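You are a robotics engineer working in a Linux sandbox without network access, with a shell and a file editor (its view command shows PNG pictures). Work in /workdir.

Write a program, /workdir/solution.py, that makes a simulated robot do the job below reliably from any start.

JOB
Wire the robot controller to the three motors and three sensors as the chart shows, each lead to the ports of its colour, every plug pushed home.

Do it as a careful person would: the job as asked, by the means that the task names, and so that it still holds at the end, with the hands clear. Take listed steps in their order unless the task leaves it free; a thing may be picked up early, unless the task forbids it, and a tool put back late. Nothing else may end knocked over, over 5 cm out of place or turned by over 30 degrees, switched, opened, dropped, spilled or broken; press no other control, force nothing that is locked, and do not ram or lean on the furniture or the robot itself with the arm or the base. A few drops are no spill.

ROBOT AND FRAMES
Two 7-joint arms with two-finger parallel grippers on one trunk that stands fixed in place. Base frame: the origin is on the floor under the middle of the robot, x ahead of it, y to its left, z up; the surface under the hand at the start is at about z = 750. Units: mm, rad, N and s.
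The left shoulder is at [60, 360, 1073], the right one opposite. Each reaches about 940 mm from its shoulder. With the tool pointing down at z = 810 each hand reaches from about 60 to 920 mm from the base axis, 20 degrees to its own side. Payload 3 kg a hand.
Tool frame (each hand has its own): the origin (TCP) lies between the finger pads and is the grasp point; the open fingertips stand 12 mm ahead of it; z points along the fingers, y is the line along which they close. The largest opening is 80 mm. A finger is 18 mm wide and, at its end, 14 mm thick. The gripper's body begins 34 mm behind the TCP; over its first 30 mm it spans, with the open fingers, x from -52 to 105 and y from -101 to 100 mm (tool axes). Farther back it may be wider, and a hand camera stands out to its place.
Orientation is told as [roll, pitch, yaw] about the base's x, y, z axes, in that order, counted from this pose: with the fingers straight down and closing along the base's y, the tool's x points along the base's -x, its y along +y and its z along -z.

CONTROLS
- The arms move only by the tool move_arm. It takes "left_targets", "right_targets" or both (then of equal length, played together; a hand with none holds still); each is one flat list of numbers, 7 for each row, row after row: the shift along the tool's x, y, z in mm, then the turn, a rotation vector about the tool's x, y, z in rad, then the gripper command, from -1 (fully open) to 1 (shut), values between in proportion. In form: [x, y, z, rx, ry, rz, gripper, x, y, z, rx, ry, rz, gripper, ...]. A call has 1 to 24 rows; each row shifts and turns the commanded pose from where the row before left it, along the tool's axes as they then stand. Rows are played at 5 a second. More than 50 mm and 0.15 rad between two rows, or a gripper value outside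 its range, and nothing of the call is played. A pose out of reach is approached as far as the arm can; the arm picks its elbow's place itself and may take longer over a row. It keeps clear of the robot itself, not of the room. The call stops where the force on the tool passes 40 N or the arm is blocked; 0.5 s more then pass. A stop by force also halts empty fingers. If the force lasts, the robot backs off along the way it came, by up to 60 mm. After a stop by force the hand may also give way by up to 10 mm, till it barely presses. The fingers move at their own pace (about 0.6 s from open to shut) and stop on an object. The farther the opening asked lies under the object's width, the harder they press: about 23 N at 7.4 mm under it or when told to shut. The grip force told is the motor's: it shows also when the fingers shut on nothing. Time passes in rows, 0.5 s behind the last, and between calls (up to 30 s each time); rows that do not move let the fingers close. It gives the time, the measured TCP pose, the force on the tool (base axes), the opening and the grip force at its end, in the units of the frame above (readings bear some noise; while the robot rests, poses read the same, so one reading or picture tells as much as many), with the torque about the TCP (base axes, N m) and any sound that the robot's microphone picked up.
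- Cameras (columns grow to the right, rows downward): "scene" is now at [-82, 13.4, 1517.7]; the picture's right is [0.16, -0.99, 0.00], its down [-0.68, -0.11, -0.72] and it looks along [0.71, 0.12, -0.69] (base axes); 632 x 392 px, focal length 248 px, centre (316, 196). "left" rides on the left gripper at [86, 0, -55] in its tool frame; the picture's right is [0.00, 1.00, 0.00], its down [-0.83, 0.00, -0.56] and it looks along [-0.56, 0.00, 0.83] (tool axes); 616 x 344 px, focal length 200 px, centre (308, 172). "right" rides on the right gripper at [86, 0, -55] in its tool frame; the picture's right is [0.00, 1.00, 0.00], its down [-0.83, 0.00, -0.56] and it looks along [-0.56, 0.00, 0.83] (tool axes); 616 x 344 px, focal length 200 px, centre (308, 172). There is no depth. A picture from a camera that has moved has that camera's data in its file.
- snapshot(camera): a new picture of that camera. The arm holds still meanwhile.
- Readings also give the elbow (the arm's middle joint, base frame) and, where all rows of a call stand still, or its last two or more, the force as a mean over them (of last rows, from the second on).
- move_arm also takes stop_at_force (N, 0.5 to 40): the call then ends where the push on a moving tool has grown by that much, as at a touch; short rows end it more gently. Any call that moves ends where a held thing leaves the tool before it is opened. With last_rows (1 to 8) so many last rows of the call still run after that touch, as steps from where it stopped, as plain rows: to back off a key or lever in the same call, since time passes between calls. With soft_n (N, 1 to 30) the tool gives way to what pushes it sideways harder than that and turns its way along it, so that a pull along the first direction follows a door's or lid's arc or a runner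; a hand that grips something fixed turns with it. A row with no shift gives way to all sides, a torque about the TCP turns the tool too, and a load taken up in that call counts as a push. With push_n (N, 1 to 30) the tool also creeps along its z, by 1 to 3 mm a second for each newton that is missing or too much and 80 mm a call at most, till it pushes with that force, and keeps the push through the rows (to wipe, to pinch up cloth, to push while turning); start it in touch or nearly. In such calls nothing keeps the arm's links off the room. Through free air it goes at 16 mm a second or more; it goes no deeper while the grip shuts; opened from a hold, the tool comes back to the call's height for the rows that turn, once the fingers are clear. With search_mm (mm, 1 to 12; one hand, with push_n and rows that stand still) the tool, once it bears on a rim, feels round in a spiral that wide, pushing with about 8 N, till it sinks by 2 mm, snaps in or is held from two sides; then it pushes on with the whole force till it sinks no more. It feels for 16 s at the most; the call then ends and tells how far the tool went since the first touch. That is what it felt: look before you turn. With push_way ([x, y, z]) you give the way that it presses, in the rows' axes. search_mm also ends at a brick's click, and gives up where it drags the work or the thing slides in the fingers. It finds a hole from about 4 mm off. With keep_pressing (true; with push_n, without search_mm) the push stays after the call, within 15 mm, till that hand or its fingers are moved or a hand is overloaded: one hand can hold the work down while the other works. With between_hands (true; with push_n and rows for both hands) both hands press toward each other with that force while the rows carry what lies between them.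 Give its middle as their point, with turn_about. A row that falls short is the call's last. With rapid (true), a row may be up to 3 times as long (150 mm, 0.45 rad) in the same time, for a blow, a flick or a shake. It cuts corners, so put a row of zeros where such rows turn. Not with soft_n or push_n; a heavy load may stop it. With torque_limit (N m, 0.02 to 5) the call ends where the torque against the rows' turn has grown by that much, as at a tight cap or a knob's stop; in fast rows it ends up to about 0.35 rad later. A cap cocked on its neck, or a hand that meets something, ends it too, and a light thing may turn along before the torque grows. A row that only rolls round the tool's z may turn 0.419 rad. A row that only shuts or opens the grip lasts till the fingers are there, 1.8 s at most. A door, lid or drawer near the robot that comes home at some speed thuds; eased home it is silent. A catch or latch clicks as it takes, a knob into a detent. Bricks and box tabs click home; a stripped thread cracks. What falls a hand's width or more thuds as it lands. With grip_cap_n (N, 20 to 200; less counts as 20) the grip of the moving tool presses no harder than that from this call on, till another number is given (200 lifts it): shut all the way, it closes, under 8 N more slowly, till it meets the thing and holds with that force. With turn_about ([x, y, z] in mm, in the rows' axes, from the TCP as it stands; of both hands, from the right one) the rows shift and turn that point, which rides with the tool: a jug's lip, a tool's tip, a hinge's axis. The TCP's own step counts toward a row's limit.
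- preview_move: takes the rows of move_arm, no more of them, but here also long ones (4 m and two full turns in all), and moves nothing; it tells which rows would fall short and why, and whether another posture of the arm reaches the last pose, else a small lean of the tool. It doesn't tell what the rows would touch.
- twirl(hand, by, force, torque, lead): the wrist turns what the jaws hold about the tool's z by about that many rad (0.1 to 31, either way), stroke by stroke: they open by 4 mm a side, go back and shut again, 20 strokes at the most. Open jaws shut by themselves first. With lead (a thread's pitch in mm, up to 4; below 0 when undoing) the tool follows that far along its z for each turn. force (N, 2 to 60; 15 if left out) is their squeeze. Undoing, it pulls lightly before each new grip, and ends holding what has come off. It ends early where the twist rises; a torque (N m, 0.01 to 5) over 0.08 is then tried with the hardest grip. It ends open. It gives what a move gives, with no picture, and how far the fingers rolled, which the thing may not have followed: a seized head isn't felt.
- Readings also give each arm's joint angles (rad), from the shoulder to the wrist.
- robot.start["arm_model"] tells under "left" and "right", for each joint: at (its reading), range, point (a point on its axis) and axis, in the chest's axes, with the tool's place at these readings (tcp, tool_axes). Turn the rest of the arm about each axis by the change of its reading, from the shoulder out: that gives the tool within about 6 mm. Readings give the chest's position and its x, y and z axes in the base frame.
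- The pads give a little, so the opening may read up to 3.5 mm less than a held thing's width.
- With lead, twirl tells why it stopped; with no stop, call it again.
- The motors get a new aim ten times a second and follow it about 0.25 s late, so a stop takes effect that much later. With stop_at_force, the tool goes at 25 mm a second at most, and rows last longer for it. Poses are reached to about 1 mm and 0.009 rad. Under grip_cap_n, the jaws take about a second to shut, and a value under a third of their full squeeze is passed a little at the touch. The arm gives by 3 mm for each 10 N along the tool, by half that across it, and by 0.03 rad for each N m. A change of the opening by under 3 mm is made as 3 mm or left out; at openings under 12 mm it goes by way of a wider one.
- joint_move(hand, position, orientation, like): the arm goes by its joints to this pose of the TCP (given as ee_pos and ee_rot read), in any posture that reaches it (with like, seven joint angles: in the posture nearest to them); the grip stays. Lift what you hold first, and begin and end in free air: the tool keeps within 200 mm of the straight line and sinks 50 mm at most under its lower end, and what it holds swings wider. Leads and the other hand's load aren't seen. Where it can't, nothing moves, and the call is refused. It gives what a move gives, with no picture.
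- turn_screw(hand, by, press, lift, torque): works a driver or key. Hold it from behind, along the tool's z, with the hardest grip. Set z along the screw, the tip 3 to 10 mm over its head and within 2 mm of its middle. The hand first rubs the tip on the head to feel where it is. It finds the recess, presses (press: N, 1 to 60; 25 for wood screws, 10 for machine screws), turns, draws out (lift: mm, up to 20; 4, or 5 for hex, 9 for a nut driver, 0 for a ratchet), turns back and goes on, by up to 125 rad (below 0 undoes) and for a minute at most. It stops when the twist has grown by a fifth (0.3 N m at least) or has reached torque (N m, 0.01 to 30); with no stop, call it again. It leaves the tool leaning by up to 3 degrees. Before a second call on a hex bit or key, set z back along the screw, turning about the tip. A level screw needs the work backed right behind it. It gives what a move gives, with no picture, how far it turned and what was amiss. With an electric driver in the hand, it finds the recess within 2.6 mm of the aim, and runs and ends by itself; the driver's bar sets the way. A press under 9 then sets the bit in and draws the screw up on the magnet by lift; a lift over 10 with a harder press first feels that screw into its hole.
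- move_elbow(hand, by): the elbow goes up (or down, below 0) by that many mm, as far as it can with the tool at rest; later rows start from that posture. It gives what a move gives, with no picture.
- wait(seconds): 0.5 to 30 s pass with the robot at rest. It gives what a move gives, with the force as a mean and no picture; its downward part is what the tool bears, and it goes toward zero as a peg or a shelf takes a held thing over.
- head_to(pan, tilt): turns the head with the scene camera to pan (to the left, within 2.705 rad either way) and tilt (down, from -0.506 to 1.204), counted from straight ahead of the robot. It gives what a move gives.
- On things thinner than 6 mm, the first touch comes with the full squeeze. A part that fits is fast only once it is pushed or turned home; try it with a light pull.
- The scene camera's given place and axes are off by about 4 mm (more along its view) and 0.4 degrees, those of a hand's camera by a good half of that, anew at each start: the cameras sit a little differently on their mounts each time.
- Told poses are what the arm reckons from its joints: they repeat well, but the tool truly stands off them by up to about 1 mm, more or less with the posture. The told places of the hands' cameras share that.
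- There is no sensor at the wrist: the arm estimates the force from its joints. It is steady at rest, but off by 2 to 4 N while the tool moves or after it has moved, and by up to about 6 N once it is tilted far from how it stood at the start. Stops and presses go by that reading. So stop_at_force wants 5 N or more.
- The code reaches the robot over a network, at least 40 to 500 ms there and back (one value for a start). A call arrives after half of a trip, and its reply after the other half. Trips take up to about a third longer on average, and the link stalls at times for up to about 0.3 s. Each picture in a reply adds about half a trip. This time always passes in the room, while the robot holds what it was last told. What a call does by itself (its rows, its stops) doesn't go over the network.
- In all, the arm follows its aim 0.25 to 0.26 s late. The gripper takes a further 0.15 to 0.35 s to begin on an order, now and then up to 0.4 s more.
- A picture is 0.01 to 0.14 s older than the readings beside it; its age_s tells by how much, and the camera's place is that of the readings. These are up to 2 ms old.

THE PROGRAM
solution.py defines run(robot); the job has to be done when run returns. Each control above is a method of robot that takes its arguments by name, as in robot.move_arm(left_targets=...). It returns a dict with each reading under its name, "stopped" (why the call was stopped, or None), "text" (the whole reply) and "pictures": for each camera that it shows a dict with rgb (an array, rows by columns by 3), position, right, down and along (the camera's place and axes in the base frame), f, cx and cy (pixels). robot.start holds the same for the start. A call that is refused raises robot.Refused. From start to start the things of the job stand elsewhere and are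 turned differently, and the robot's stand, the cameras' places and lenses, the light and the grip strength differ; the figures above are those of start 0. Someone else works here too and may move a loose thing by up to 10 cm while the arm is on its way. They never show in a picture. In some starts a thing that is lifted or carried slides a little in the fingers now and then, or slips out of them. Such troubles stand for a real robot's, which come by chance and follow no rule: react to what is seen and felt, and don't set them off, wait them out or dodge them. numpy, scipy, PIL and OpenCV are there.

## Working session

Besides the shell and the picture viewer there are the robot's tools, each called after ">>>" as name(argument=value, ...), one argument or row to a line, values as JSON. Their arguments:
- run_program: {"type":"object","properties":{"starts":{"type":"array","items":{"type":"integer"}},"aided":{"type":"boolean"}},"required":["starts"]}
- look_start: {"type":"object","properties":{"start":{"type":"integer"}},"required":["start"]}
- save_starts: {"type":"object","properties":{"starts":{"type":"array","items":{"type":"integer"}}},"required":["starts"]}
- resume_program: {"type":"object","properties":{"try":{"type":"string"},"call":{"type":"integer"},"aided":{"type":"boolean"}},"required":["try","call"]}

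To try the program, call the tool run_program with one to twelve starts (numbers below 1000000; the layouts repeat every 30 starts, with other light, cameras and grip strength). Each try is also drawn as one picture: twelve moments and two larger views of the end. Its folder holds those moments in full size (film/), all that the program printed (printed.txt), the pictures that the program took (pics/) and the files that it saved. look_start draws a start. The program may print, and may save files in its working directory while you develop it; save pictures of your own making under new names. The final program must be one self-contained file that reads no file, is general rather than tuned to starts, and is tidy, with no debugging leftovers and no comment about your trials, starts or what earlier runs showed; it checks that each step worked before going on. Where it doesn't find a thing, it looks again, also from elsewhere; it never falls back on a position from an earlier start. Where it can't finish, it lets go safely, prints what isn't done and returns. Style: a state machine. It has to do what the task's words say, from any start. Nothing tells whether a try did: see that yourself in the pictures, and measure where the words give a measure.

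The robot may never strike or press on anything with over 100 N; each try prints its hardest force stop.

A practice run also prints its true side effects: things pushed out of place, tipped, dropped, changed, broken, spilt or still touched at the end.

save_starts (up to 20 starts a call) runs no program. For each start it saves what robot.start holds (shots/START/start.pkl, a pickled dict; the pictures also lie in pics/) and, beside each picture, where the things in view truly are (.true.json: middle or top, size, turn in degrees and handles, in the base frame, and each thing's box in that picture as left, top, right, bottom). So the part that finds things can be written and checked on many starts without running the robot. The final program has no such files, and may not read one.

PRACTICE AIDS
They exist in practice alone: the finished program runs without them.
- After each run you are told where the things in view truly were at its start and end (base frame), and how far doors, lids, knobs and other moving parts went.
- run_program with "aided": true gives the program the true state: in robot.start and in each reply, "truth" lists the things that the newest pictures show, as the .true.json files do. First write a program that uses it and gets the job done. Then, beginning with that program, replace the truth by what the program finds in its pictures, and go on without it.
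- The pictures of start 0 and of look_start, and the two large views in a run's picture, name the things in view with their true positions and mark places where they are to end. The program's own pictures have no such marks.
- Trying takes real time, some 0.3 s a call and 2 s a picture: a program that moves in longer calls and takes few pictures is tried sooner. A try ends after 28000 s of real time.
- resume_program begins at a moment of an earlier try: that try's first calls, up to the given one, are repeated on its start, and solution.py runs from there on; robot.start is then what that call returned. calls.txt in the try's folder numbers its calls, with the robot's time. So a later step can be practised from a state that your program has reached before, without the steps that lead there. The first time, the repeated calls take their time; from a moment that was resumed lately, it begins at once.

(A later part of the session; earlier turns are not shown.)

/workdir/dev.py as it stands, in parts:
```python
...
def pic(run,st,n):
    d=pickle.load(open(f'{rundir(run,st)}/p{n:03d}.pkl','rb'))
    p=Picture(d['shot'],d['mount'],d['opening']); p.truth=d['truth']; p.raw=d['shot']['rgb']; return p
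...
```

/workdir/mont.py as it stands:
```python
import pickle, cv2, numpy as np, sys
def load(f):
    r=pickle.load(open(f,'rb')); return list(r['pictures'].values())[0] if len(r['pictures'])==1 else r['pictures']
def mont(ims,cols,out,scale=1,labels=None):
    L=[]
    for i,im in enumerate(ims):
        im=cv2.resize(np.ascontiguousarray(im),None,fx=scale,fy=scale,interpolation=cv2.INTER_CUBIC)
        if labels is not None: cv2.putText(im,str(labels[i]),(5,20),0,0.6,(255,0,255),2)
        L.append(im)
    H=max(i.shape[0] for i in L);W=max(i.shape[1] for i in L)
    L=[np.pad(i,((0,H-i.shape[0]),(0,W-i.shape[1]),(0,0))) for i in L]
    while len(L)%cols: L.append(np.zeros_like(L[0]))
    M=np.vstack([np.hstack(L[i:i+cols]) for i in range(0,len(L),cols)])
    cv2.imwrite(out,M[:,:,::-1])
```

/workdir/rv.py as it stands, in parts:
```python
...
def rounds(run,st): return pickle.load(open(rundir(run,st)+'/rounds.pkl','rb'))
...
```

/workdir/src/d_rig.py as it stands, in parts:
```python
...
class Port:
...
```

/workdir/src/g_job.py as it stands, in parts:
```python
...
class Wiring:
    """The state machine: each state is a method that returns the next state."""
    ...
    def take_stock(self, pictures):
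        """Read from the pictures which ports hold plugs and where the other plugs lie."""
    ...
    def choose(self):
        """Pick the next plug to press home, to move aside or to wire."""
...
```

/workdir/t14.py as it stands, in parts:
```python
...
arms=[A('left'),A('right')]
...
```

>>> run_program(
  starts=[100,104,109,80,82,84,73,81,77,83,87,89],
  aided=true,
)

```text
start 100: the program ran to its end; ended at 1674 s after 711 calls; force stops 0; side effects: none; picture: runs/027_start100/film.png
truly, at the start (base frame, mm): red motor lead middle [453.0, 349.0, 753.0]; red motor plug middle [579.0, 370.0, 757.0], turned -91.0 degrees; red motor plug middle [578.0, 326.0, 757.0], turned -91.0 degrees; yellow motor lead middle [551.0, 294.0, 753.0]; yellow motor plug middle [680.0, 287.0, 757.0], turned -113.0 degrees; yellow motor plug middle [663.0, 247.0, 757.0], turned -113.0 degrees; blue motor lead middle [536.0, 181.0, 753.0]; blue motor plug middle [660.0, 203.0, 757.0], turned -90.0 degrees; blue motor plug middle [661.0, 159.0, 757.0], turned -90.0 degrees; red sensor lead middle [579.0, 0.0, 753.0]; red sensor plug middle [680.0, 77.0, 757.0], turned -63.0 degrees; red sensor plug middle [700.0, 37.0, 757.0], turned -63.0 degrees; yellow sensor lead middle [475.0, -153.0, 753.0]; yellow sensor plug middle [597.0, -116.0, 757.0], turned -83.0 degrees; yellow sensor plug middle [603.0, -160.0, 757.0], turned -83.0 degrees; blue sensor lead middle [537.0, -268.0, 753.0]
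truly, at the end (base frame, mm): red motor lead middle [625.0, 268.0, 777.0]; red motor plug middle [730.0, 396.0, 795.0], turned -90.0 degrees; red motor plug middle [730.0, 141.0, 795.0], turned -91.0 degrees; yellow motor lead middle [619.0, 208.0, 775.0]; yellow motor plug middle [730.0, 320.0, 795.0], turned -90.0 degrees; yellow motor plug middle [730.0, 107.0, 795.0], turned -92.0 degrees; blue motor lead middle [614.0, 159.0, 773.0]; blue motor plug middle [730.0, 245.0, 795.0], turned -90.0 degrees; blue motor plug middle [730.0, 73.0, 795.0], turned -90.0 degrees; red sensor lead middle [623.0, -85.0, 777.0]; red sensor plug middle [730.0, 39.0, 795.0], turned -90.0 degrees; red sensor plug middle [730.0, -209.0, 795.0], turned -90.0 degrees; yellow sensor lead middle [611.0, -61.0, 772.0]; yellow sensor plug middle [730.0, 5.0, 795.0], turned -90.0 degrees; yellow sensor plug middle [730.0, -134.0, 795.0], turned -90.0 degrees; blue sensor lead middle [625.0, -157.0, 778.0]
0:C:ysC> 1:C:ysD> 2:rsD+ 3:rsC+ 4:C:rmD> 5:C:rmC~> 6:C:ymD> 7:C:ymC> 8:bmC+ 9:bmD+ 10:ysC+ 11:ysD+ 12:ymC+ 13:ymD+ 14:bsC+ 15:bsD+ 16:rmC+ 17:rmD+ [] fin

start 104: the program ran to its end; ended at 1543 s after 632 calls; force stops 0; side effects: none; picture: runs/027_start104/film.png
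truly, at the start (base frame, mm): red motor lead middle [572.0, 347.0, 753.0]; red motor plug middle [685.0, 406.0, 757.0], turned -71.0 degrees; red motor plug middle [696.0, 366.0, 757.0], turned -73.0 degrees; yellow motor lead middle [610.0, 304.0, 756.0]; yellow motor plug middle [726.0, 266.0, 757.0], turned -120.0 degrees; yellow motor plug middle [713.0, 224.0, 757.0], turned -119.0 degrees; blue motor lead middle [638.0, 27.0, 756.0]; blue motor plug middle [717.0, 129.0, 757.0], turned -49.0 degrees; blue motor plug middle [749.0, 89.0, 758.0], turned -52.0 degrees; red sensor lead middle [613.0, 76.0, 755.0]; red sensor plug middle [727.0, 23.0, 758.0], turned -124.0 degrees; red sensor plug middle [705.0, -15.0, 757.0], turned -124.0 degrees; yellow sensor lead middle [574.0, -95.0, 753.0]; yellow sensor plug middle [701.0, -104.0, 757.0], turned -104.0 degrees; yellow sensor plug middle [690.0, -147.0, 757.0], turned -104.0 degrees; blue sensor lead middle [620.0, -229.0, 753.0]
truly, at the end (base frame, mm): red motor lead middle [675.0, 268.0, 776.0]; red motor plug middle [780.0, 396.0, 795.0], turned -90.0 degrees; red motor plug middle [780.0, 141.0, 795.0], turned -90.0 degrees; yellow motor lead middle [668.0, 214.0, 774.0]; yellow motor plug middle [780.0, 321.0, 795.0], turned -90.0 degrees; yellow motor plug middle [780.0, 107.0, 795.0], turned -91.0 degrees; blue motor lead middle [663.0, 160.0, 773.0]; blue motor plug middle [780.0, 245.0, 795.0], turned -90.0 degrees; blue motor plug middle [780.0, 73.0, 795.0], turned -91.0 degrees; red sensor lead middle [673.0, -86.0, 777.0]; red sensor plug middle [780.0, 38.0, 795.0], turned -89.0 degrees; yellow sensor lead middle [661.0, -61.0, 772.0]; yellow sensor plug middle [780.0, 5.0, 795.0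], turned -90.0 degrees; yellow sensor plug middle [780.0, -134.0, 795.0], turned -90.0 degrees; blue sensor lead middle [674.0, -156.0, 777.0]; blue sensor plug middle [780.0, -29.0, 795.0], turned -90.0 degrees
0:C:ymD> 1:C:ymC> 2:bmD+ 3:bmC+ 4:C:bsD> 5:C:bsC> 6:rsD+ 7:rsC+ 8:ysC+ 9:ysD+ 10:ymC+ 11:ymD+ 12:rmC+ 13:rmD+ 14:bsC+ 15:bsD+ [] fin

start 109: the program ran to its end; ended at 2025 s after 802 calls; force stops 0; side effects: none; picture: runs/027_start109/film.png
truly, at the start (base frame, mm): red motor lead middle [558.0, 254.0, 753.0]; red motor plug middle [676.0, 207.0, 757.0], turned -122.0 degrees; red motor plug middle [652.0, 169.0, 757.0], turned -122.0 degrees; yellow motor lead middle [610.0, 37.0, 753.0]; yellow motor plug middle [717.0, 104.0, 757.0], turned -68.0 degrees; yellow motor plug middle [734.0, 63.0, 757.0], turned -68.0 degrees; blue motor lead middle [582.0, -77.0, 753.0]; blue motor plug middle [696.0, -22.0, 757.0], turned -74.0 degrees; blue motor plug middle [708.0, -64.0, 757.0], turned -74.0 degrees; red sensor lead middle [542.0, -213.0, 754.0]; red sensor plug middle [652.0, -149.0, 757.0], turned -68.0 degrees; red sensor plug middle [665.0, -186.0, 757.0], turned -66.0 degrees; yellow sensor lead middle [491.0, -241.0, 755.0]; yellow sensor plug middle [620.0, -247.0, 758.0], turned -100.0 degrees; yellow sensor plug middle [608.0, -284.0, 757.0], turned -100.0 degrees; blue sensor lead middle [543.0, -449.0, 753.0]
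truly, at the end (base frame, mm): red motor lead middle [675.0, 118.0, 777.0]; red motor plug middle [780.0, 246.0, 795.0], turned -90.0 degrees; red motor plug middle [780.0, -9.0, 795.0], turned -91.0 degrees; yellow motor lead middle [668.0, 64.0, 775.0]; yellow motor plug middle [780.0, 170.0, 795.0], turned -90.0 degrees; yellow motor plug middle [780.0, -43.0, 795.0], turned -91.0 degrees; blue motor lead middle [663.0, 10.0, 773.0]; blue motor plug middle [780.0, 95.0, 795.0], turned -90.0 degrees; blue motor plug middle [780.0, -77.0, 795.0], turned -90.0 degrees; red sensor lead middle [682.0, -226.0, 776.0]; red sensor plug middle [780.0, -112.0, 795.0], turned -88.0 degrees; red sensor plug middle [780.0, -360.0, 795.0], turned -89.0 degrees; yellow sensor lead middle [676.0, -225.0, 778.0]; yellow sensor plug middle [780.0, -145.0, 795.0], turned 90.0 degrees; blue sensor lead middle [674.0, -306.0, 778.0]; blue sensor plug middle [780.0, -179.0, 795.0], turned -90.0 degrees
0:C:rmD> 1:C:rmC> 2:C:ymD> 3:C:ymC> 4:bmD+ 5:bmC+ 6:C:ysC> 7:C:ysD> 8:rsD+ 9:rsC+ 10:ysC+ 11:MV:ysD> 12:ysD^+ 13:ymC+ 14:ymD+ 15:bsC+ 16:bsD+ 17:rmC+ 18:rmD+ [rsD1.1] 19:PRESS:rsD rel [] fin

start 80: the program ran to its end; ended at 1873 s after 761 calls; force stops 0; side effects: none; picture: runs/027_start80/film.png
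truly, at the start (base frame, mm): red motor lead middle [520.0, 279.0, 754.0]; red motor plug middle [623.0, 357.0, 757.0], turned -62.0 degrees; red motor plug middle [638.0, 315.0, 757.0], turned -63.0 degrees; yellow motor lead middle [534.0, 207.0, 754.0]; yellow motor plug middle [659.0, 225.0, 757.0], turned -89.0 degrees; yellow motor plug middle [658.0, 182.0, 757.0], turned -93.0 degrees; blue motor lead middle [619.0, 145.0, 753.0]; blue motor plug middle [746.0, 139.0, 757.0], turned -103.0 degrees; blue motor plug middle [736.0, 96.0, 757.0], turned -103.0 degrees; red sensor lead middle [559.0, 50.0, 753.0]; red sensor plug middle [674.0, -6.0, 757.0], turned -126.0 degrees; red sensor plug middle [648.0, -42.0, 757.0], turned -126.0 degrees; yellow sensor lead middle [512.0, -63.0, 753.0]; yellow sensor plug middle [636.0, -95.0, 757.0], turned -114.0 degrees; yellow sensor plug middle [617.0, -135.0, 757.0], turned -114.0 degrees; blue sensor lead middle [515.0, -179.0, 753.0]
truly, at the end (base frame, mm): red motor lead middle [679.0, 268.0, 776.0]; red motor plug middle [780.0, 396.0, 795.0], turned -90.0 degrees; red motor plug middle [780.0, 141.0, 795.0], turned -90.0 degrees; yellow motor lead middle [668.0, 215.0, 774.0]; yellow motor plug middle [780.0, 320.0, 795.0], turned -90.0 degrees; yellow motor plug middle [780.0, 107.0, 795.0], turned -91.0 degrees; blue motor lead middle [665.0, 156.0, 770.0]; blue motor plug middle [780.0, 246.0, 795.0], turned -90.0 degrees; blue motor plug middle [780.0, 73.0, 795.0], turned -90.0 degrees; red sensor lead middle [673.0, -86.0, 777.0]; red sensor plug middle [780.0, 38.0, 795.0], turned -89.0 degrees; red sensor plug middle [780.0, -209.0, 795.0], turned -90.0 degrees; yellow sensor lead middle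 [661.0, -62.0, 772.0]; yellow sensor plug middle [780.0, 5.0, 795.0], turned -90.0 degrees; yellow sensor plug middle [780.0, -134.0, 795.0], turned -90.0 degrees; blue sensor lead middle [675.0, -156.0, 777.0]
0:C:rmD> 1:C:rmC> 2:C:ymD> 3:C:ymC~> 4:bmD+ 5:bmC+ 6:C:ysC> 7:C:ysD> 8:rsD~+ 9:rsC+ 10:ysC+ 11:MV:ysD> 12:ysD+ 13:ymC+ 14:ymD~+ 15:bsC+ 16:bsD+ 17:rmC+ 18:rmD+ [] fin

start 82: the program ran to its end; ended at 1548 s after 658 calls; force stops 0; side effects: none; picture: runs/027_start82/film.png
truly, at the start (base frame, mm): red motor lead middle [583.0, 302.0, 753.0]; red motor plug middle [703.0, 343.0, 757.0], turned -81.0 degrees; red motor plug middle [710.0, 299.0, 757.0], turned -81.0 degrees; yellow motor lead middle [507.0, 224.0, 753.0]; yellow motor plug middle [630.0, 251.0, 757.0], turned -87.0 degrees; yellow motor plug middle [632.0, 207.0, 757.0], turned -87.0 degrees; blue motor lead middle [588.0, 94.0, 753.0]; blue motor plug middle [697.0, 158.0, 757.0], turned -70.0 degrees; blue motor plug middle [713.0, 117.0, 757.0], turned -70.0 degrees; red sensor lead middle [630.0, -39.0, 754.0]; red sensor plug middle [746.0, 11.0, 757.0], turned -74.0 degrees; red sensor plug middle [757.0, -28.0, 757.0], turned -76.0 degrees; yellow sensor lead middle [567.0, -35.0, 756.0]; yellow sensor plug middle [684.0, -81.0, 758.0], turned -117.0 degrees; yellow sensor plug middle [667.0, -114.0, 758.0], turned -118.0 degrees; blue sensor lead middle [534.0, -317.0, 753.0]
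truly, at the end (base frame, mm): red motor lead middle [675.0, 268.0, 776.0]; red motor plug middle [780.0, 396.0, 795.0], turned -89.0 degrees; red motor plug middle [780.0, 141.0, 795.0], turned -90.0 degrees; yellow motor lead middle [669.0, 213.0, 774.0]; yellow motor plug middle [780.0, 320.0, 795.0], turned -90.0 degrees; yellow motor plug middle [780.0, 107.0, 795.0], turned -90.0 degrees; blue motor lead middle [664.0, 160.0, 773.0]; blue motor plug middle [780.0, 245.0, 795.0], turned -90.0 degrees; blue motor plug middle [780.0, 73.0, 795.0], turned -90.0 degrees; red sensor lead middle [676.0, -88.0, 774.0]; red sensor plug middle [780.0, 39.0, 795.0], turned -90.0 degrees; red sensor plug middle [780.0, -209.0, 795.0], turned -90.0 degrees; yellow sensor lead middle [671.0, -56.0, 776.0]; yellow sensor plug middle [780.0, 5.0, 795.0], turned 90.0 degrees; yellow sensor plug middle [780.0, -134.0, 795.0], turned 90.0 degrees; blue sensor lead middle [675.0, -155.0, 775.0]
0:rsD+ 1:rsC+ 2:C:rmD> 3:C:rmC> 4:C:ymD> 5:C:ymC> 6:bmD+ 7:bmC+ 8:ymC+ 9:ymD+ 10:ysC^+ 11:ysD+ 12:bsC+ 13:bsD+ 14:rmC+ 15:rmD+ [] fin

start 84: the program ran to its end; ended at 2082 s after 830 calls; force stops 0; side effects: none; picture: runs/027_start84/film.png
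truly, at the start (base frame, mm): red motor lead middle [466.0, 295.0, 753.0]; red motor plug middle [581.0, 350.0, 757.0], turned -75.0 degrees; red motor plug middle [593.0, 307.0, 757.0], turned -75.0 degrees; yellow motor lead middle [505.0, 208.0, 753.0]; yellow motor plug middle [628.0, 243.0, 757.0], turned -78.0 degrees; yellow motor plug middle [630.0, 208.0, 757.0], turned -79.0 degrees; blue motor lead middle [526.0, 129.0, 753.0]; blue motor plug middle [652.0, 144.0, 757.0], turned -88.0 degrees; blue motor plug middle [649.0, 101.0, 757.0], turned -94.0 degrees; red sensor lead middle [446.0, -126.0, 753.0]; red sensor plug middle [534.0, -33.0, 757.0], turned -53.0 degrees; red sensor plug middle [560.0, -68.0, 757.0], turned -53.0 degrees; yellow sensor lead middle [509.0, -100.0, 759.0]; yellow sensor plug middle [633.0, -74.0, 757.0], turned -90.0 degrees; yellow sensor plug middle [633.0, -118.0, 757.0], turned -90.0 degrees; blue sensor lead middle [497.0, -310.0, 753.0]
truly, at the end (base frame, mm): red motor lead middle [575.0, 218.0, 777.0]; red motor plug middle [680.0, 346.0, 795.0], turned -90.0 degrees; red motor plug middle [680.0, 91.0, 795.0], turned -90.0 degrees; yellow motor lead middle [568.0, 164.0, 774.0]; yellow motor plug middle [680.0, 270.0, 795.0], turned -90.0 degrees; yellow motor plug middle [680.0, 57.0, 795.0], turned -90.0 degrees; blue motor lead middle [564.0, 109.0, 773.0]; blue motor plug middle [680.0, 196.0, 795.0], turned -90.0 degrees; blue motor plug middle [680.0, 23.0, 795.0], turned -90.0 degrees; red sensor lead middle [574.0, -132.0, 772.0]; red sensor plug middle [680.0, -11.0, 795.0], turned -90.0 degrees; red sensor plug middle [680.0, -259.0, 794.0], turned -91.0 degrees; yellow sensor lead middle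 [560.0, -114.0, 777.0]; yellow sensor plug middle [680.0, -45.0, 795.0], turned -90.0 degrees; yellow sensor plug middle [680.0, -184.0, 795.0], turned -90.0 degrees; blue sensor lead middle [575.0, -206.0, 777.0]
0:C:bsD> 1:C:bsC> 2:rsD~+ 3:rsC+ 4:C:rmD> (unwind) 5:C:rmC> 6:C:ymD> 7:C:ymC> 8:bmC+ 9:bmD+ 10:ymC+ 11:ymD+ 12:C:ysD^> 13:MV:ysC> 14:ysC~+ 15:ysD+ 16:rmC+ 17:rmD+ 18:bsC~+ (unwind) 19:bsD+ [] fin

start 73: the program ran to its end; ended at 1652 s after 753 calls; force stops 1, the hardest at 40 N; side effects: none; picture: runs/027_start73/film.png
truly, at the start (base frame, mm): red motor lead middle [470.0, 406.0, 753.0]; red motor plug middle [592.0, 439.0, 757.0], turned -85.0 degrees; red motor plug middle [596.0, 395.0, 757.0], turned -85.0 degrees; yellow motor lead middle [499.0, 219.0, 753.0]; yellow motor plug middle [606.0, 288.0, 757.0], turned -67.0 degrees; yellow motor plug middle [623.0, 247.0, 757.0], turned -67.0 degrees; blue motor lead middle [433.0, 183.0, 755.0]; blue motor plug middle [558.0, 173.0, 758.0], turned -105.0 degrees; blue motor plug middle [549.0, 130.0, 757.0], turned -106.0 degrees; red sensor lead middle [492.0, 100.0, 753.0]; red sensor plug middle [610.0, 57.0, 757.0], turned -121.0 degrees; red sensor plug middle [591.0, 18.0, 757.0], turned -120.0 degrees; yellow sensor lead middle [515.0, -152.0, 754.0]; yellow sensor plug middle [604.0, -68.0, 757.0], turned -63.0 degrees; yellow sensor plug middle [645.0, -115.0, 757.0], turned -66.0 degrees; blue sensor lead middle [431.0, -211.0, 753.0]
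truly, at the end (base frame, mm): red motor lead middle [575.0, 318.0, 777.0]; red motor plug middle [680.0, 446.0, 795.0], turned -90.0 degrees; red motor plug middle [680.0, 191.0, 795.0], turned -90.0 degrees; yellow motor lead middle [568.0, 264.0, 774.0]; yellow motor plug middle [680.0, 371.0, 795.0], turned -89.0 degrees; yellow motor plug middle [680.0, 157.0, 795.0], turned -90.0 degrees; blue motor lead middle [564.0, 210.0, 773.0]; blue motor plug middle [680.0, 296.0, 795.0], turned -90.0 degrees; blue motor plug middle [680.0, 123.0, 795.0], turned -90.0 degrees; red sensor lead middle [573.0, -34.0, 778.0]; red sensor plug middle [680.0, 89.0, 795.0], turned -90.0 degrees; red sensor plug middle [680.0, -159.0, 795.0], turned -90.0 degrees; yellow sensor lead middle [561.0, -16.0, 772.0]; yellow sensor plug middle [680.0, 55.0, 795.0], turned -90.0 degrees; yellow sensor plug middle [680.0, -84.0, 795.0], turned -90.0 degrees; blue sensor lead middle [574.0, -108.0, 778.0]
0:C:rmD> 1:C:rmC> 2:C:ymD> 3:C:ymC> 4:bmD+ 5:bmC+ 6:C:bsD~> (unwind) 7:C:bsC> 8:rsD+ 9:rsC+ 10:ysC+ 11:MV:ysD> 12:ysD+ 13:bsD+ 14:bsC~+ (unwind) 15:ymC+ 16:ymD+ 17:rmC+ 18:rmD+ [] fin

start 81: the program ran to its end; ended at 1667 s after 713 calls; force stops 1, the hardest at 52 N; side effects: none; picture: runs/027_start81/film.png
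truly, at the start (base frame, mm): red motor lead middle [594.0, 269.0, 753.0]; red motor plug middle [721.0, 271.0, 757.0], turned -99.0 degrees; red motor plug middle [714.0, 228.0, 757.0], turned -99.0 degrees; yellow motor lead middle [590.0, 162.0, 753.0]; yellow motor plug middle [716.0, 176.0, 757.0], turned -94.0 degrees; yellow motor plug middle [713.0, 132.0, 757.0], turned -94.0 degrees; blue motor lead middle [595.0, 7.0, 753.0]; blue motor plug middle [721.0, -1.0, 757.0], turned -104.0 degrees; blue motor plug middle [711.0, -44.0, 757.0], turned -104.0 degrees; red sensor lead middle [560.0, -208.0, 753.0]; red sensor plug middle [659.0, -128.0, 757.0], turned -61.0 degrees; red sensor plug middle [681.0, -166.0, 757.0], turned -61.0 degrees; yellow sensor lead middle [604.0, -317.0, 755.0]; yellow sensor plug middle [724.0, -276.0, 757.0], turned -82.0 degrees; yellow sensor plug middle [730.0, -320.0, 757.0], turned -82.0 degrees; blue sensor lead middle [513.0, -423.0, 753.0]
truly, at the end (base frame, mm): red motor lead middle [675.0, 118.0, 777.0]; red motor plug middle [780.0, 246.0, 795.0], turned -90.0 degrees; red motor plug middle [780.0, -9.0, 795.0], turned -90.0 degrees; yellow motor lead middle [668.0, 63.0, 774.0]; yellow motor plug middle [780.0, 170.0, 795.0], turned -90.0 degrees; yellow motor plug middle [780.0, -43.0, 795.0], turned -90.0 degrees; blue motor lead middle [664.0, 10.0, 773.0]; blue motor plug middle [780.0, 95.0, 795.0], turned -90.0 degrees; blue motor plug middle [780.0, -77.0, 795.0], turned -90.0 degrees; red sensor lead middle [673.0, -244.0, 774.0]; red sensor plug middle [780.0, -111.0, 795.0], turned -90.0 degrees; red sensor plug middle [780.0, -359.0, 794.0], turned -91.0 degrees; yellow sensor lead middle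 [660.0, -214.0, 772.0]; yellow sensor plug middle [780.0, -146.0, 795.0], turned -89.0 degrees; yellow sensor plug middle [780.0, -284.0, 795.0], turned -90.0 degrees; blue sensor lead middle [674.0, -306.0, 778.0]
0:C:bsD> 1:C:bsC~> 2:rsD+ 3:rsC+ (unwind) 4:bmD+ 5:bmC+ 6:ysC+ 7:MV:ysD> (pop) 8:PRESS:rsD rel 9:rsC+ 10:ysD^+ 11:ymC+ 12:ymD+ 13:bsC+ 14:bsD+ 15:rmC+ 16:rmD+ [] fin

start 77: the program did not end by itself; ended at 924 s after 505 calls; force stops 0; side effects: none; picture: runs/027_start77/film.png
truly, at the start (base frame, mm): red motor lead middle [562.0, 300.0, 753.0]; red motor plug middle [673.0, 363.0, 757.0], turned -70.0 degrees; red motor plug middle [687.0, 322.0, 757.0], turned -70.0 degrees; yellow motor lead middle [590.0, 154.0, 753.0]; yellow motor plug middle [697.0, 222.0, 757.0], turned -68.0 degrees; yellow motor plug middle [714.0, 181.0, 757.0], turned -68.0 degrees; blue motor lead middle [571.0, 107.0, 757.0]; blue motor plug middle [693.0, 107.0, 757.0], turned -98.0 degrees; blue motor plug middle [687.0, 64.0, 757.0], turned -97.0 degrees; red sensor lead middle [483.0, 76.0, 754.0]; red sensor plug middle [601.0, 123.0, 758.0], turned -78.0 degrees; red sensor plug middle [611.0, 80.0, 757.0], turned -77.0 degrees; yellow sensor lead middle [487.0, -132.0, 753.0]; yellow sensor plug middle [612.0, -109.0, 757.0], turned -89.0 degrees; yellow sensor plug middle [613.0, -153.0, 757.0], turned -90.0 degrees; blue sensor lead middle [530.0, -219.0, 753.0]
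truly, at the end (base frame, mm): red motor lead middle [548.0, 333.0, 753.0]; red motor plug middle [631.0, 435.0, 757.0], turned -47.0 degrees; red motor plug middle [660.0, 388.0, 757.0], turned -54.0 degrees; yellow motor lead middle [555.0, 210.0, 753.0]; yellow motor plug middle [616.0, 327.0, 757.0], turned -33.0 degrees; yellow motor plug middle [652.0, 284.0, 757.0], turned -40.0 degrees; blue motor lead middle [618.0, 130.0, 771.0]; blue motor plug middle [730.0, 245.0, 795.0], turned -90.0 degrees; blue motor plug middle [704.0, -36.0, 761.0], turned -130.0 degrees; red sensor lead middle [624.0, -81.0, 773.0]; red sensor plug middle [730.0, 39.0, 795.0], turned -90.0 degrees; red sensor plug middle [730.0, -209.0, 795.0], turned -90.0 degrees; yellow sensor lead middle [514.0, -108.0, 753.0]; yellow sensor plug middle [639.0, -76.0, 757.0], turned -83.0 degrees; yellow sensor plug middle [640.0, -131.0, 757.0], turned -88.0 degrees; blue sensor lead middle [524.0, -240.0, 753.0]

start 83: the program ran to its end; ended at 1397 s after 671 calls; force stops 0; side effects: none; picture: runs/027_start83/film.png
truly, at the start (base frame, mm): red motor lead middle [569.0, 338.0, 753.0]; red motor plug middle [693.0, 313.0, 757.0], turned -111.0 degrees; red motor plug middle [677.0, 272.0, 757.0], turned -111.0 degrees; yellow motor lead middle [630.0, 119.0, 753.0]; yellow motor plug middle [747.0, 142.0, 757.0], turned -76.0 degrees; yellow motor plug middle [758.0, 99.0, 757.0], turned -76.0 degrees; blue motor lead middle [576.0, 21.0, 753.0]; blue motor plug middle [688.0, 80.0, 757.0], turned -72.0 degrees; blue motor plug middle [702.0, 38.0, 757.0], turned -72.0 degrees; red sensor lead middle [614.0, -61.0, 753.0]; red sensor plug middle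 [739.0, -33.0, 757.0], turned -87.0 degrees; red sensor plug middle [741.0, -77.0, 757.0], turned -87.0 degrees; yellow sensor lead middle [607.0, -153.0, 753.0]; yellow sensor plug middle [735.0, -149.0, 757.0], turned -98.0 degrees; yellow sensor plug middle [728.0, -193.0, 757.0], turned -98.0 degrees; blue sensor lead middle [488.0, -362.0, 753.0]
truly, at the end (base frame, mm): red motor lead middle [675.0, 168.0, 777.0]; red motor plug middle [780.0, 295.0, 795.0], turned -90.0 degrees; red motor plug middle [780.0, 41.0, 795.0], turned -90.0 degrees; yellow motor lead middle [670.0, 123.0, 774.0]; yellow motor plug middle [780.0, 220.0, 795.0], turned -90.0 degrees; yellow motor plug middle [780.0, 7.0, 795.0], turned -90.0 degrees; blue motor lead middle [664.0, 60.0, 773.0]; blue motor plug middle [780.0, 145.0, 795.0], turned -90.0 degrees; blue motor plug middle [780.0, -27.0, 795.0], turned -90.0 degrees; red sensor lead middle [673.0, -186.0, 777.0]; red sensor plug middle [780.0, -62.0, 795.0], turned -89.0 degrees; red sensor plug middle [780.0, -309.0, 795.0], turned -90.0 degrees; yellow sensor lead middle [661.0, -161.0, 772.0]; yellow sensor plug middle [780.0, -95.0, 795.0], turned -90.0 degrees; yellow sensor plug middle [780.0, -234.0, 795.0], turned -90.0 degrees; blue sensor lead middle [674.0, -256.0, 778.0]
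0:C:bsD> 1:C:bsC> 2:rsD+ 3:rsC+ 4:C:ymD> 5:C:ymC> 6:bmD+ 7:bmC+ 8:ysC+ 9:ysD+ 10:ymC+ 11:ymD+ 12:bsC+ 13:bsD+ 14:rmC+ 15:rmD+ [] fin

start 87: the program ran to its end; ended at 1553 s after 710 calls; force stops 0; side effects: none; picture: runs/027_start87/film.png
truly, at the start (base frame, mm): red motor lead middle [413.0, 353.0, 753.0]; red motor plug middle [539.0, 369.0, 757.0], turned -93.0 degrees; red motor plug middle [537.0, 325.0, 757.0], turned -93.0 degrees; yellow motor lead middle [521.0, 277.0, 753.0]; yellow motor plug middle [649.0, 281.0, 757.0], turned -104.0 degrees; yellow motor plug middle [639.0, 238.0, 757.0], turned -104.0 degrees; blue motor lead middle [527.0, 136.0, 753.0]; blue motor plug middle [653.0, 150.0, 757.0], turned -94.0 degrees; blue motor plug middle [651.0, 106.0, 757.0], turned -94.0 degrees; red sensor lead middle [444.0, 64.0, 753.0]; red sensor plug middle [571.0, 69.0, 757.0], turned -98.0 degrees; red sensor plug middle [565.0, 25.0, 757.0], turned -98.0 degrees; yellow sensor lead middle [445.0, -139.0, 753.0]; yellow sensor plug middle [571.0, -120.0, 757.0], turned -91.0 degrees; yellow sensor plug middle [570.0, -164.0, 757.0], turned -91.0 degrees; blue sensor lead middle [503.0, -241.0, 753.0]
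truly, at the end (base frame, mm): red motor lead middle [575.0, 268.0, 777.0]; red motor plug middle [680.0, 396.0, 795.0], turned -90.0 degrees; red motor plug middle [680.0, 141.0, 795.0], turned -90.0 degrees; yellow motor lead middle [568.0, 210.0, 775.0]; yellow motor plug middle [680.0, 321.0, 795.0], turned -90.0 degrees; yellow motor plug middle [680.0, 107.0, 795.0], turned -91.0 degrees; blue motor lead middle [564.0, 160.0, 773.0]; blue motor plug middle [680.0, 246.0, 795.0], turned -90.0 degrees; blue motor plug middle [680.0, 73.0, 795.0], turned -90.0 degrees; red sensor lead middle [573.0, -85.0, 777.0]; red sensor plug middle [680.0, 39.0, 795.0], turned -89.0 degrees; red sensor plug middle [680.0, -209.0, 794.0], turned -91.0 degrees; yellow sensor lead middle [561.0, -61.0, 772.0]; yellow sensor plug middle [680.0, 5.0, 795.0], turned -90.0 degrees; yellow sensor plug middle [680.0, -134.0, 795.0], turned -90.0 degrees; blue sensor lead middle [574.0, -156.0, 778.0]
0:C:ysC> 1:C:ysD> 2:rsD+ 3:rsC+ 4:C:rmD> 5:C:rmC~> 6:C:ymD> 7:C:ymC> 8:bmD+ 9:bmC+ 10:ysC+ 11:ysD+ 12:ymC+ (unwind) 13:ymD+ 14:bsC+ 15:bsD+ 16:rmC+ 17:rmD+ [] fin

start 89: the program ran to its end; ended at 1365 s after 618 calls; force stops 0; side effects: none; picture: runs/027_start89/film.png
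truly, at the start (base frame, mm): red motor lead middle [584.0, 384.0, 753.0]; red motor plug middle [685.0, 461.0, 757.0], turned -63.0 degrees; red motor plug middle [705.0, 422.0, 757.0], turned -63.0 degrees; yellow motor lead middle [509.0, 251.0, 754.0]; yellow motor plug middle [633.0, 263.0, 757.0], turned -94.0 degrees; yellow motor plug middle [634.0, 215.0, 757.0], turned -98.0 degrees; blue motor lead middle [599.0, 217.0, 753.0]; blue motor plug middle [732.0, 206.0, 757.0], turned -103.0 degrees; blue motor plug middle [707.0, 162.0, 757.0], turned -100.0 degrees; red sensor lead middle [613.0, 33.0, 753.0]; red sensor plug middle [722.0, 99.0, 757.0], turned -69.0 degrees; red sensor plug middle [738.0, 58.0, 757.0], turned -69.0 degrees; yellow sensor lead middle [595.0, -121.0, 753.0]; yellow sensor plug middle [686.0, -31.0, 757.0], turned -55.0 degrees; yellow sensor plug middle [711.0, -68.0, 757.0], turned -55.0 degrees; blue sensor lead middle [572.0, -287.0, 753.0]
truly, at the end (base frame, mm): red motor lead middle [675.0, 318.0, 776.0]; red motor plug middle [780.0, 445.0, 795.0], turned -90.0 degrees; red motor plug middle [780.0, 191.0, 795.0], turned -90.0 degrees; yellow motor lead middle [668.0, 263.0, 774.0]; yellow motor plug middle [780.0, 371.0, 795.0], turned -90.0 degrees; yellow motor plug middle [780.0, 157.0, 795.0], turned -90.0 degrees; blue motor lead middle [664.0, 210.0, 773.0]; blue motor plug middle [780.0, 296.0, 795.0], turned -90.0 degrees; blue motor plug middle [780.0, 123.0, 795.0], turned -90.0 degrees; red sensor lead middle [673.0, -36.0, 777.0]; red sensor plug middle [780.0, 88.0, 795.0], turned -90.0 degrees; red sensor plug middle [780.0, -159.0, 795.0], turned -90.0 degrees; yellow sensor lead middle [661.0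, -12.0, 772.0]; yellow sensor plug middle [780.0, 55.0, 795.0], turned -90.0 degrees; yellow sensor plug middle [780.0, -84.0, 795.0], turned -90.0 degrees; blue sensor lead middle [674.0, -106.0, 778.0]
0:rsD+ 1:rsC+ 2:C:ymD~> 3:C:ymC> 4:bmD+ 5:bmC+ 6:ysC+ 7:MV:ysD> 8:ysD+ 9:ymC+ 10:ymD~+ 11:bsC+ 12:bsD+ 13:rmC+ 14:rmD+ [] fin
```

```bash
cd /workdir; tail -12 runs/027_start77/log.txt | cut -c1-260; cat runs/027_start77/printed.txt | tail; tail -4 runs/027_start77/calls.txt; ls runs/027_start77 | grep -v '^p[0-9]'; grep -c . runs/027_start77/calls.txt; df -h /workdir | tail -1; du -sh runs
```

```text
     pic 179
     l 4r  -> (530.1,-104.2,925.7|r-0 p8 y-0) F [ 2.7  1.4 -0.4] w 79.9 t 910.8 q [ 0.8  0.5 -0.1  0.1  0.7]   
     pic 180
     l 15r  -> (449.0,480.4,1028.7|r-0 p-0 y-0) F [-0.5  1.   0.5] w 79.9 t 914.5 q [ 0.3 -0.4 -0.6 -0.3 -0.1]   
     r 9r  -> (619.1,-184.8,924.8|r-0 p-4 y-0) F [ 1.5  1.5 -0.3] w 79.9 t 917.7 q [ 0.4  0.3 -0.1  0.   0.3]   
     pic 181
     r 7r  -> (531.1,-421.7,924.3|r-0 p8 y0) F [1.6 0.2 0.9] w 79.9 t 920.5 q [ 0.1  0.1 -0.3 -0.  -0.1]   
     pic 182
     r 4r  -> (620.2,-343.3,925.5|r0 p-4 y-0) F [ 0.7 -0.2 -0.4] w 79.9 t 922.1 q [ 0.2  0.2 -0.2  0.1 -0. ]   
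     pic 183
     r 4r  -> (529.2,-265.6,925.4|r-0 p8 y-0) F [ 2.  -0.2 -0.3] w 79.9 t 924.3 q [ 0.3  0.1 -0.1  0.   0.2]   
     pic 184
502 922.1 s move_arm
503 922.1 s snapshot
504 924.3 s move_arm
505 924.4 s snapshot
calls.txt
film
film.png
log.txt
pics
printed.txt
rounds.pkl
solution.py
505
/dev/vda        252G   20G   62G  24% /
18G	runs
```

```bash
cd /workdir; grep -n -B6 -A3 "passed its limit" runs/027_start73/log.txt runs/027_start81/log.txt | cut -c18-250; python rv.py 27:109:10-13 27:80:10-13 27:81:6-10 27:84:12-14 27:73:10-13 27:89:6-9 -c 4 -z 0.85
```

```text
log.txt-419-     r 6r  -> (487.3,-206.5,818.0|r0 p-3 y19) F [ 1.3 -2.3 -1.3] w 37.1 t 513.4 q [ 0.4  0.2 -0.   0.  -0. ]   
log.txt-420-GRASP call 268 t 513.4 
log.txt-421-     r 3r  -> (433.8,-231.7,814.1|r-0 p-3 y33) F [ 0.7 -2.4  0.7] w 23.0 t 514.8 q [ 0.3  0.2  0.   0.  -0.3]   
log.txt-422-     r 6r 8 -> (433.4,-231.7,785.2|r-0 p-3 y32) F [ 2.3 -0.2 -0.4] w 23.0 t 517.4 q [ 0.3  0.3  0.   0.  -0.3]   
log.txt-423-     r 11r 8 -> (433.3,-232.5,763.4|r0 p-3 y33) F [0.5 0.3 1.7] w 23.0 t 520.3 q [ 0.3  0.3  0.   0.  -0.3]   
log.txt-424-     r 2r  -> (433.2,-232.5,763.4|r0 p-3 y33) F [0.3 0.4 1.8] w 23.0 t 521.3 q [ 0.3  0.3  0.   0.  -0.3]   
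log.txt:425:     r 23r 10 -> (487.6,-206.4,762.7|r-0 p-3 y19) F [ 0.9 -2.1  0. ] w 23.0 t 527.0 q [ 0.4  0.4 -0.1  0.1 -0.1]  stopped in row 23 (right hand): the force on the tool passed its limit at 4 
log.txt-426-     r 2r  -> (487.6,-206.5,762.8|r-0 p-3 y19) F [ 1.1 -2.2 -0.4] w 3.2 t 528.4 q [ 0.4  0.4 -0.1  0.1 -0.1]   
log.txt-427-MOVE_ASIDE call 274 t 528.4 
log.txt-428-     r 17r 7 -> (488.8,-259.1,772.4|r0 p-3 y-1) F [-0.2 -2.   0.4] w 3.2 t 532.5 q [ 0.4  0.4 -0.1  0.2  0.1]   

log.txt-507-     r 28r 7 -> (638.5,-315.5,776.4|r-0 p-3 y-65) F [ 5.6 -0.7 -0.1] w 3.2 t 689.6 q [ 0.5  0.6 -0.4  0.4  1. ]   
log.txt-508-     r 4r 8 -> (638.5,-315.8,767.2|r-0 p-3 y-65) F [ 5.1 -2.3  0.9] w 3.2 t 691.2 q [ 0.5  0.7 -0.4  0.4  1. ]   
log.txt-509-LET_GO call 330 t 691.2 
log.txt-510-     r 2r  -> (642.5,-316.4,769.9|r-0 p-3 y-65) F [9.2 1.2 2.5] w 22.2 t 693.5 q [ 0.5  0.7 -0.4  0.4  1. ]   
log.txt-511-     r 28r 6 -> (668.7,-315.3,875.8|r-0 p-3 y-65) F [ 2.9  1.  -1.9] w 23.0 t 700.6 q [ 0.6  0.5 -0.5  0.3  1. ]   
log.txt-512-SURVEY call 333 t 700.6 
log.txt:513:     r 11r  -> (662.7,-340.7,884.1|r1 p-2 y-56) F [ 1.7 -0.3 -0.4] w 79.5 t 702.1 q [ 0.5  0.5 -0.5  0.3  0.8] heard: pop stopped in row 4 (right hand): the force on the tool passed its limit at 52 
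log.txt-514-     pic 125
log.txt-515-     r 10r  -> (581.8,-573.3,926.2|r-0 p8 y0) F [0.2 2.4 1.5] w 80.0 t 705.8 q [ 0.1  0.3 -0.5  0.1 -0.5]   
log.txt-516-     pic 126
```

View /workdir/v/a.png

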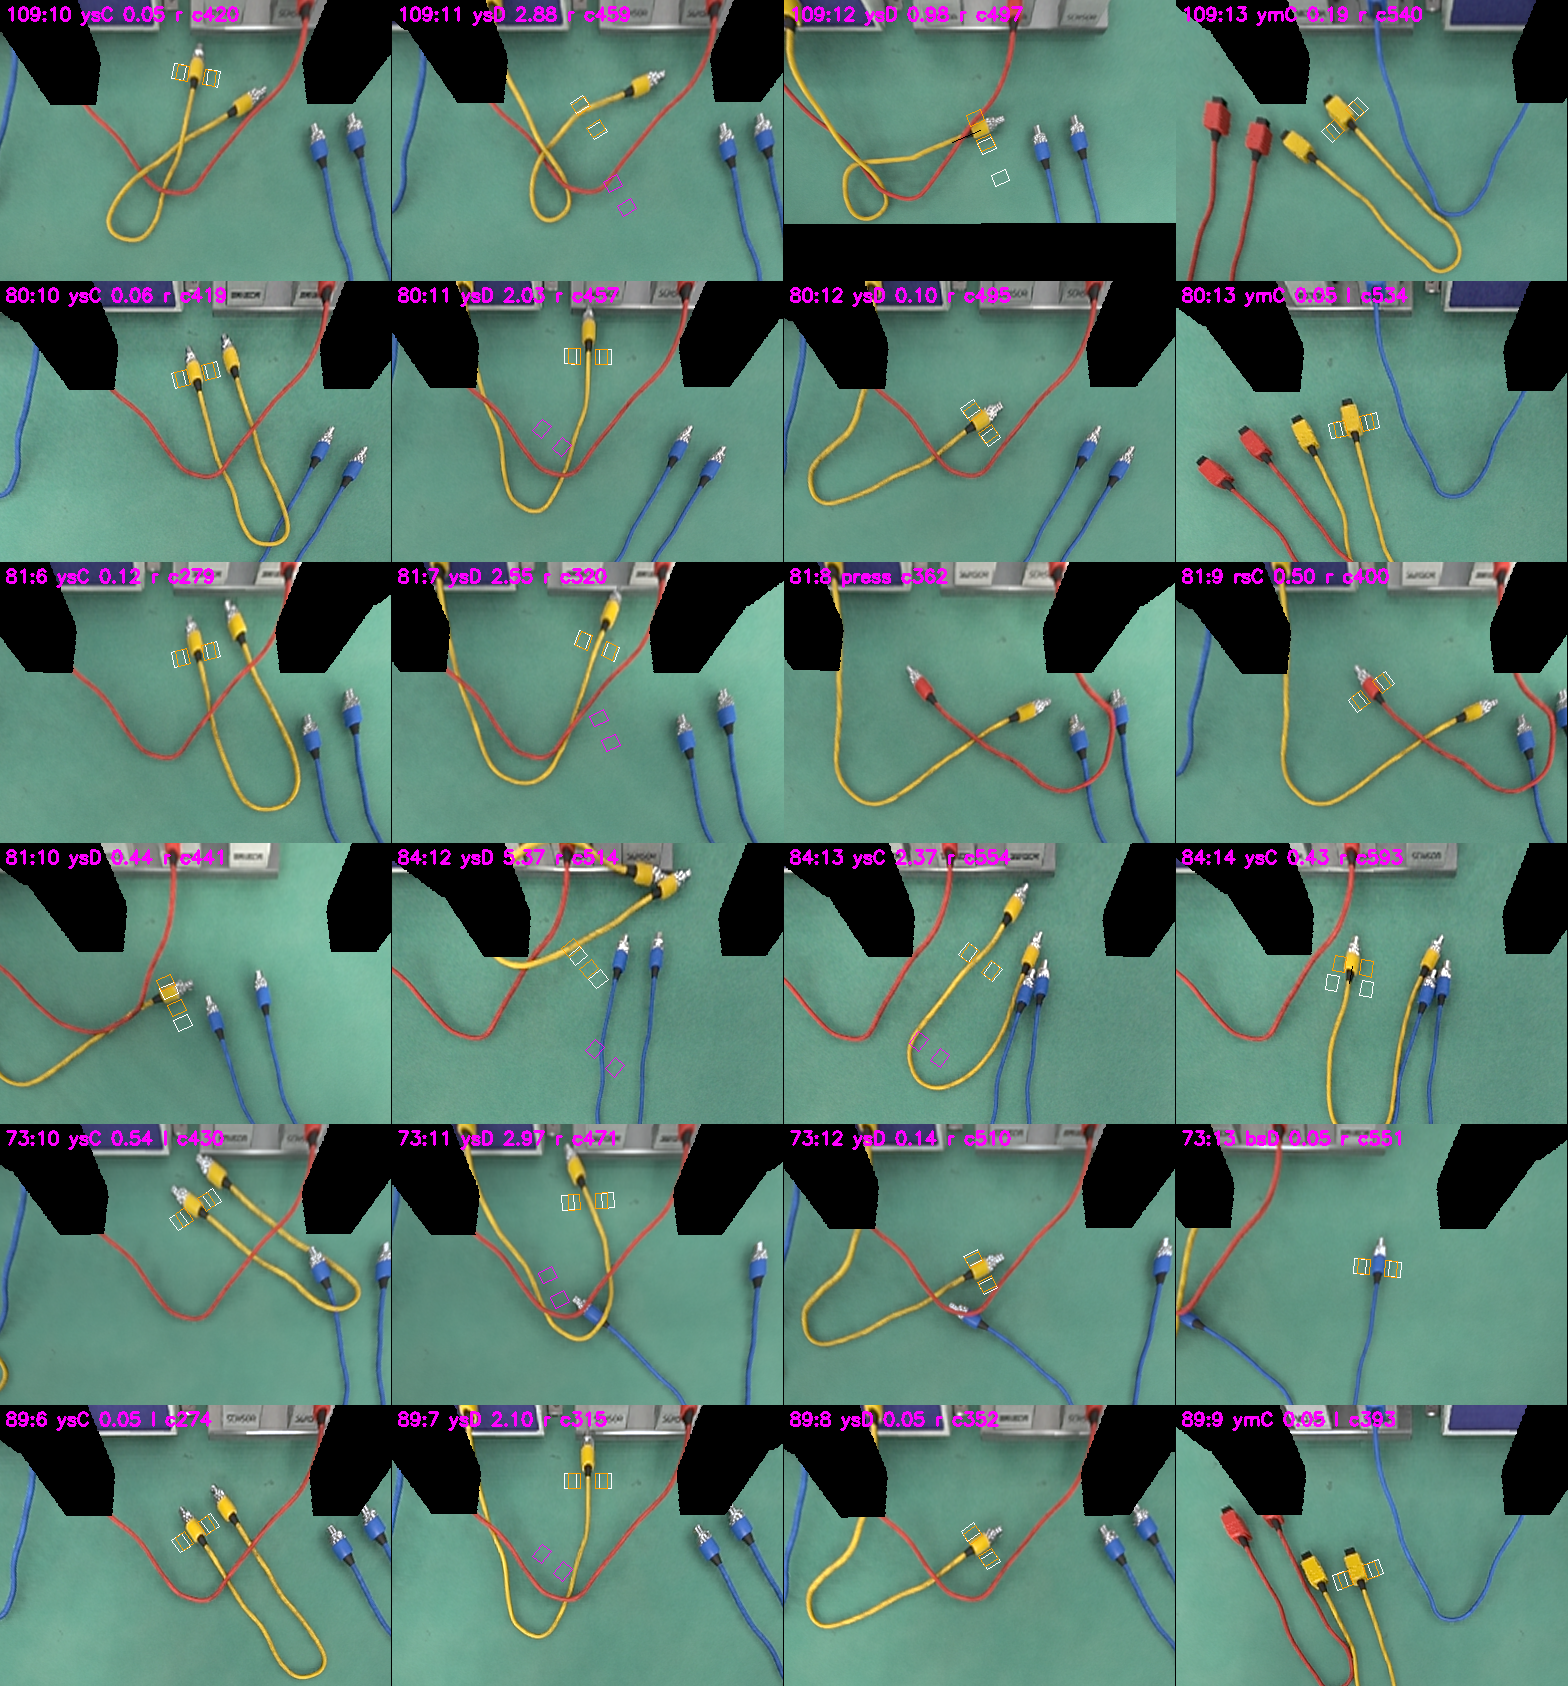

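```bash
cd /workdir; grep -n "^[A-Z_]* call\|   plug\|filled" runs/027_start77/log.txt | tail -32 | cut -c1-220; ls -la --time-style=full-iso runs/027_start77/p18[0-9].pkl runs/027_start77/log.txt runs/027_start77/calls.txt runs/027_start77/p000.pkl runs/027_start100/log.txt
```

```text
638:   plug ym (616.1,330.0,756.2|r-1 p1 y53) 0.84
639:   plug ym (712.4,182.5,757.2|r-0 p2 y21) 0.66
640:   plug bm (713.6,102.1,757.3|r0 p0 y29) 0.67
641:   plug bm (719.3,35.5,757.2|r1 p1 y28) 0.49
642:   plug ys (638.2,-75.3,756.5|r-1 p3 y7) 0.64
643:   plug ys (639.5,-129.4,756.2|r2 p3 y3) 0.69
644:   plug bs (646.0,-245.3,757.0|r-0 p1 y-15) 0.66
645:   plug bs (642.7,-299.7,757.0|r-5 p2 y-18) 0.70
646:CHOOSE call 424 t 773.1 
648:APPROACH call 424 t 773.1 ymC 2.05 l (690.1,173.8,765.9|r0 p-17 y21) open 30.0 back 24 land 24 side 0 skew -0 ret 0 goal (635.5,264.5,765.9|r0 p-17 y52)
653:GRASP call 427 t 792.5 
658:MOVE_ASIDE call 431 t 800.0 
661:LET_GO call 434 t 808.4 
664:SURVEY call 437 t 816.3 
692:   filled 000000100010 short [1.3, 0.0] pics [156, 157, 158, 159, 160, 161, 162, 163, 164, 165, 166, 167, 168]
693:   plug rm (629.5,435.4,757.8|r1 p2 y43) 0.78
694:   plug rm (659.0,388.8,757.6|r0 p2 y36) 0.78
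695:   plug ym (614.9,327.5,756.7|r-2 p1 y56) 0.84
696:   plug ym (651.5,285.0,757.3|r-2 p2 y49) 0.80
697:   plug bm (714.0,102.1,757.4|r1 p1 y28) 0.67
698:   plug bm (719.3,35.3,757.1|r0 p1 y28) 0.48
699:   plug ys (638.5,-75.0,756.5|r-1 p3 y8) 0.65
700:   plug ys (639.6,-129.6,756.5|r-0 p3 y2) 0.64
701:   plug bs (645.9,-245.3,757.4|r1 p2 y-14) 0.67
702:   plug bs (642.6,-299.7,757.5|r-3 p3 y-18) 0.69
703:CHOOSE call 464 t 846.3 
706:APPROACH call 464 t 846.3 bmD 0.98 l (706.0,97.8,770.1|r0 p-22 y3) open 36.0 back 9 land 9 side 0 skew -26 ret 0
711:GRASP call 467 t 866.1 
716:CARRY call 471 t 873.5 
718:INSERT call 472 t 886.3 
727:RELEASE call 476 t 893.0 
730:SURVEY call 478 t 896.8 
-rw-r--r-- 1 agent agent  76155 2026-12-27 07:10:20.154872565 +0000 runs/027_start100/log.txt
-rw-r--r-- 1 agent agent  10427 1970-01-01 00:00:00.000000000 +0000 runs/027_start77/calls.txt
-rw-r--r-- 1 agent agent  51847 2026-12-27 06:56:20.785734048 +0000 runs/027_start77/log.txt
-rw-r--r-- 1 agent agent 638984 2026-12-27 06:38:07.053147521 +0000 runs/027_start77/p000.pkl
-rw-r--r-- 1 agent agent 638984 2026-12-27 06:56:15.130680541 +0000 runs/027_start77/p180.pkl
-rw-r--r-- 1 agent agent 638984 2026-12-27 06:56:17.491433800 +0000 runs/027_start77/p181.pkl
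-rw-r--r-- 1 agent agent 638984 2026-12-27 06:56:18.702567840 +0000 runs/027_start77/p182.pkl
-rw-r--r-- 1 agent agent 638984 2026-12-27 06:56:19.685134369 +0000 runs/027_start77/p183.pkl
-rw-r--r-- 1 agent agent 638984 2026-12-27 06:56:20.785734048 +0000 runs/027_start77/p184.pkl
```

```bash
cd /workdir; sed -n '730,$p' runs/027_start77/log.txt | grep pic | tr -d '\n'; echo; free -m; nproc; dmesg 2>/dev/null | tail -5; cat > t23.py <<'E'
import resource,time,faulthandler; faulthandler.enable()
from dev import *
from t14 import arms
from rv import rounds
r=rounds('27','77')[-1]
W=Wiring.__new__(Wiring); W.arms=arms; W.arm=arms[0]; W.earlier=[]; W.searches=0; W.columns=set()
W.ports=[Port(*p,filled=f,home=f) for p,f in zip(r['ports'],r['filled'])]
print(resource.getrusage(0).ru_maxrss/1e3)
P=[pic('27','77',n) for n in range(172,185)]; t=time.time()
print(resource.getrusage(0).ru_maxrss/1e3)
W.take_stock(P); print(time.time()-t,resource.getrusage(0).ru_maxrss/1e3,[p.filled for p in W.ports])
W.choose(); print(time.time()-t,resource.getrusage(0).ru_maxrss/1e3,W.port)
E
python t23.py
```

```text
     pic 172     pic 173     pic 174     pic 175     pic 176     pic 177     pic 178     pic 179     pic 180     pic 181     pic 182     pic 183     pic 184
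               total        used        free      shared  buff/cache   available
Mem:            3984         416        2284          13        1552        3567
Swap:              0           0           0
2
86.38
135.936
11.752684354782104 470.1 [False, False, True, False, False, False, True, False, False, False, True, False]
11.752755880355835 470.1 blue motor lead at the motor
```

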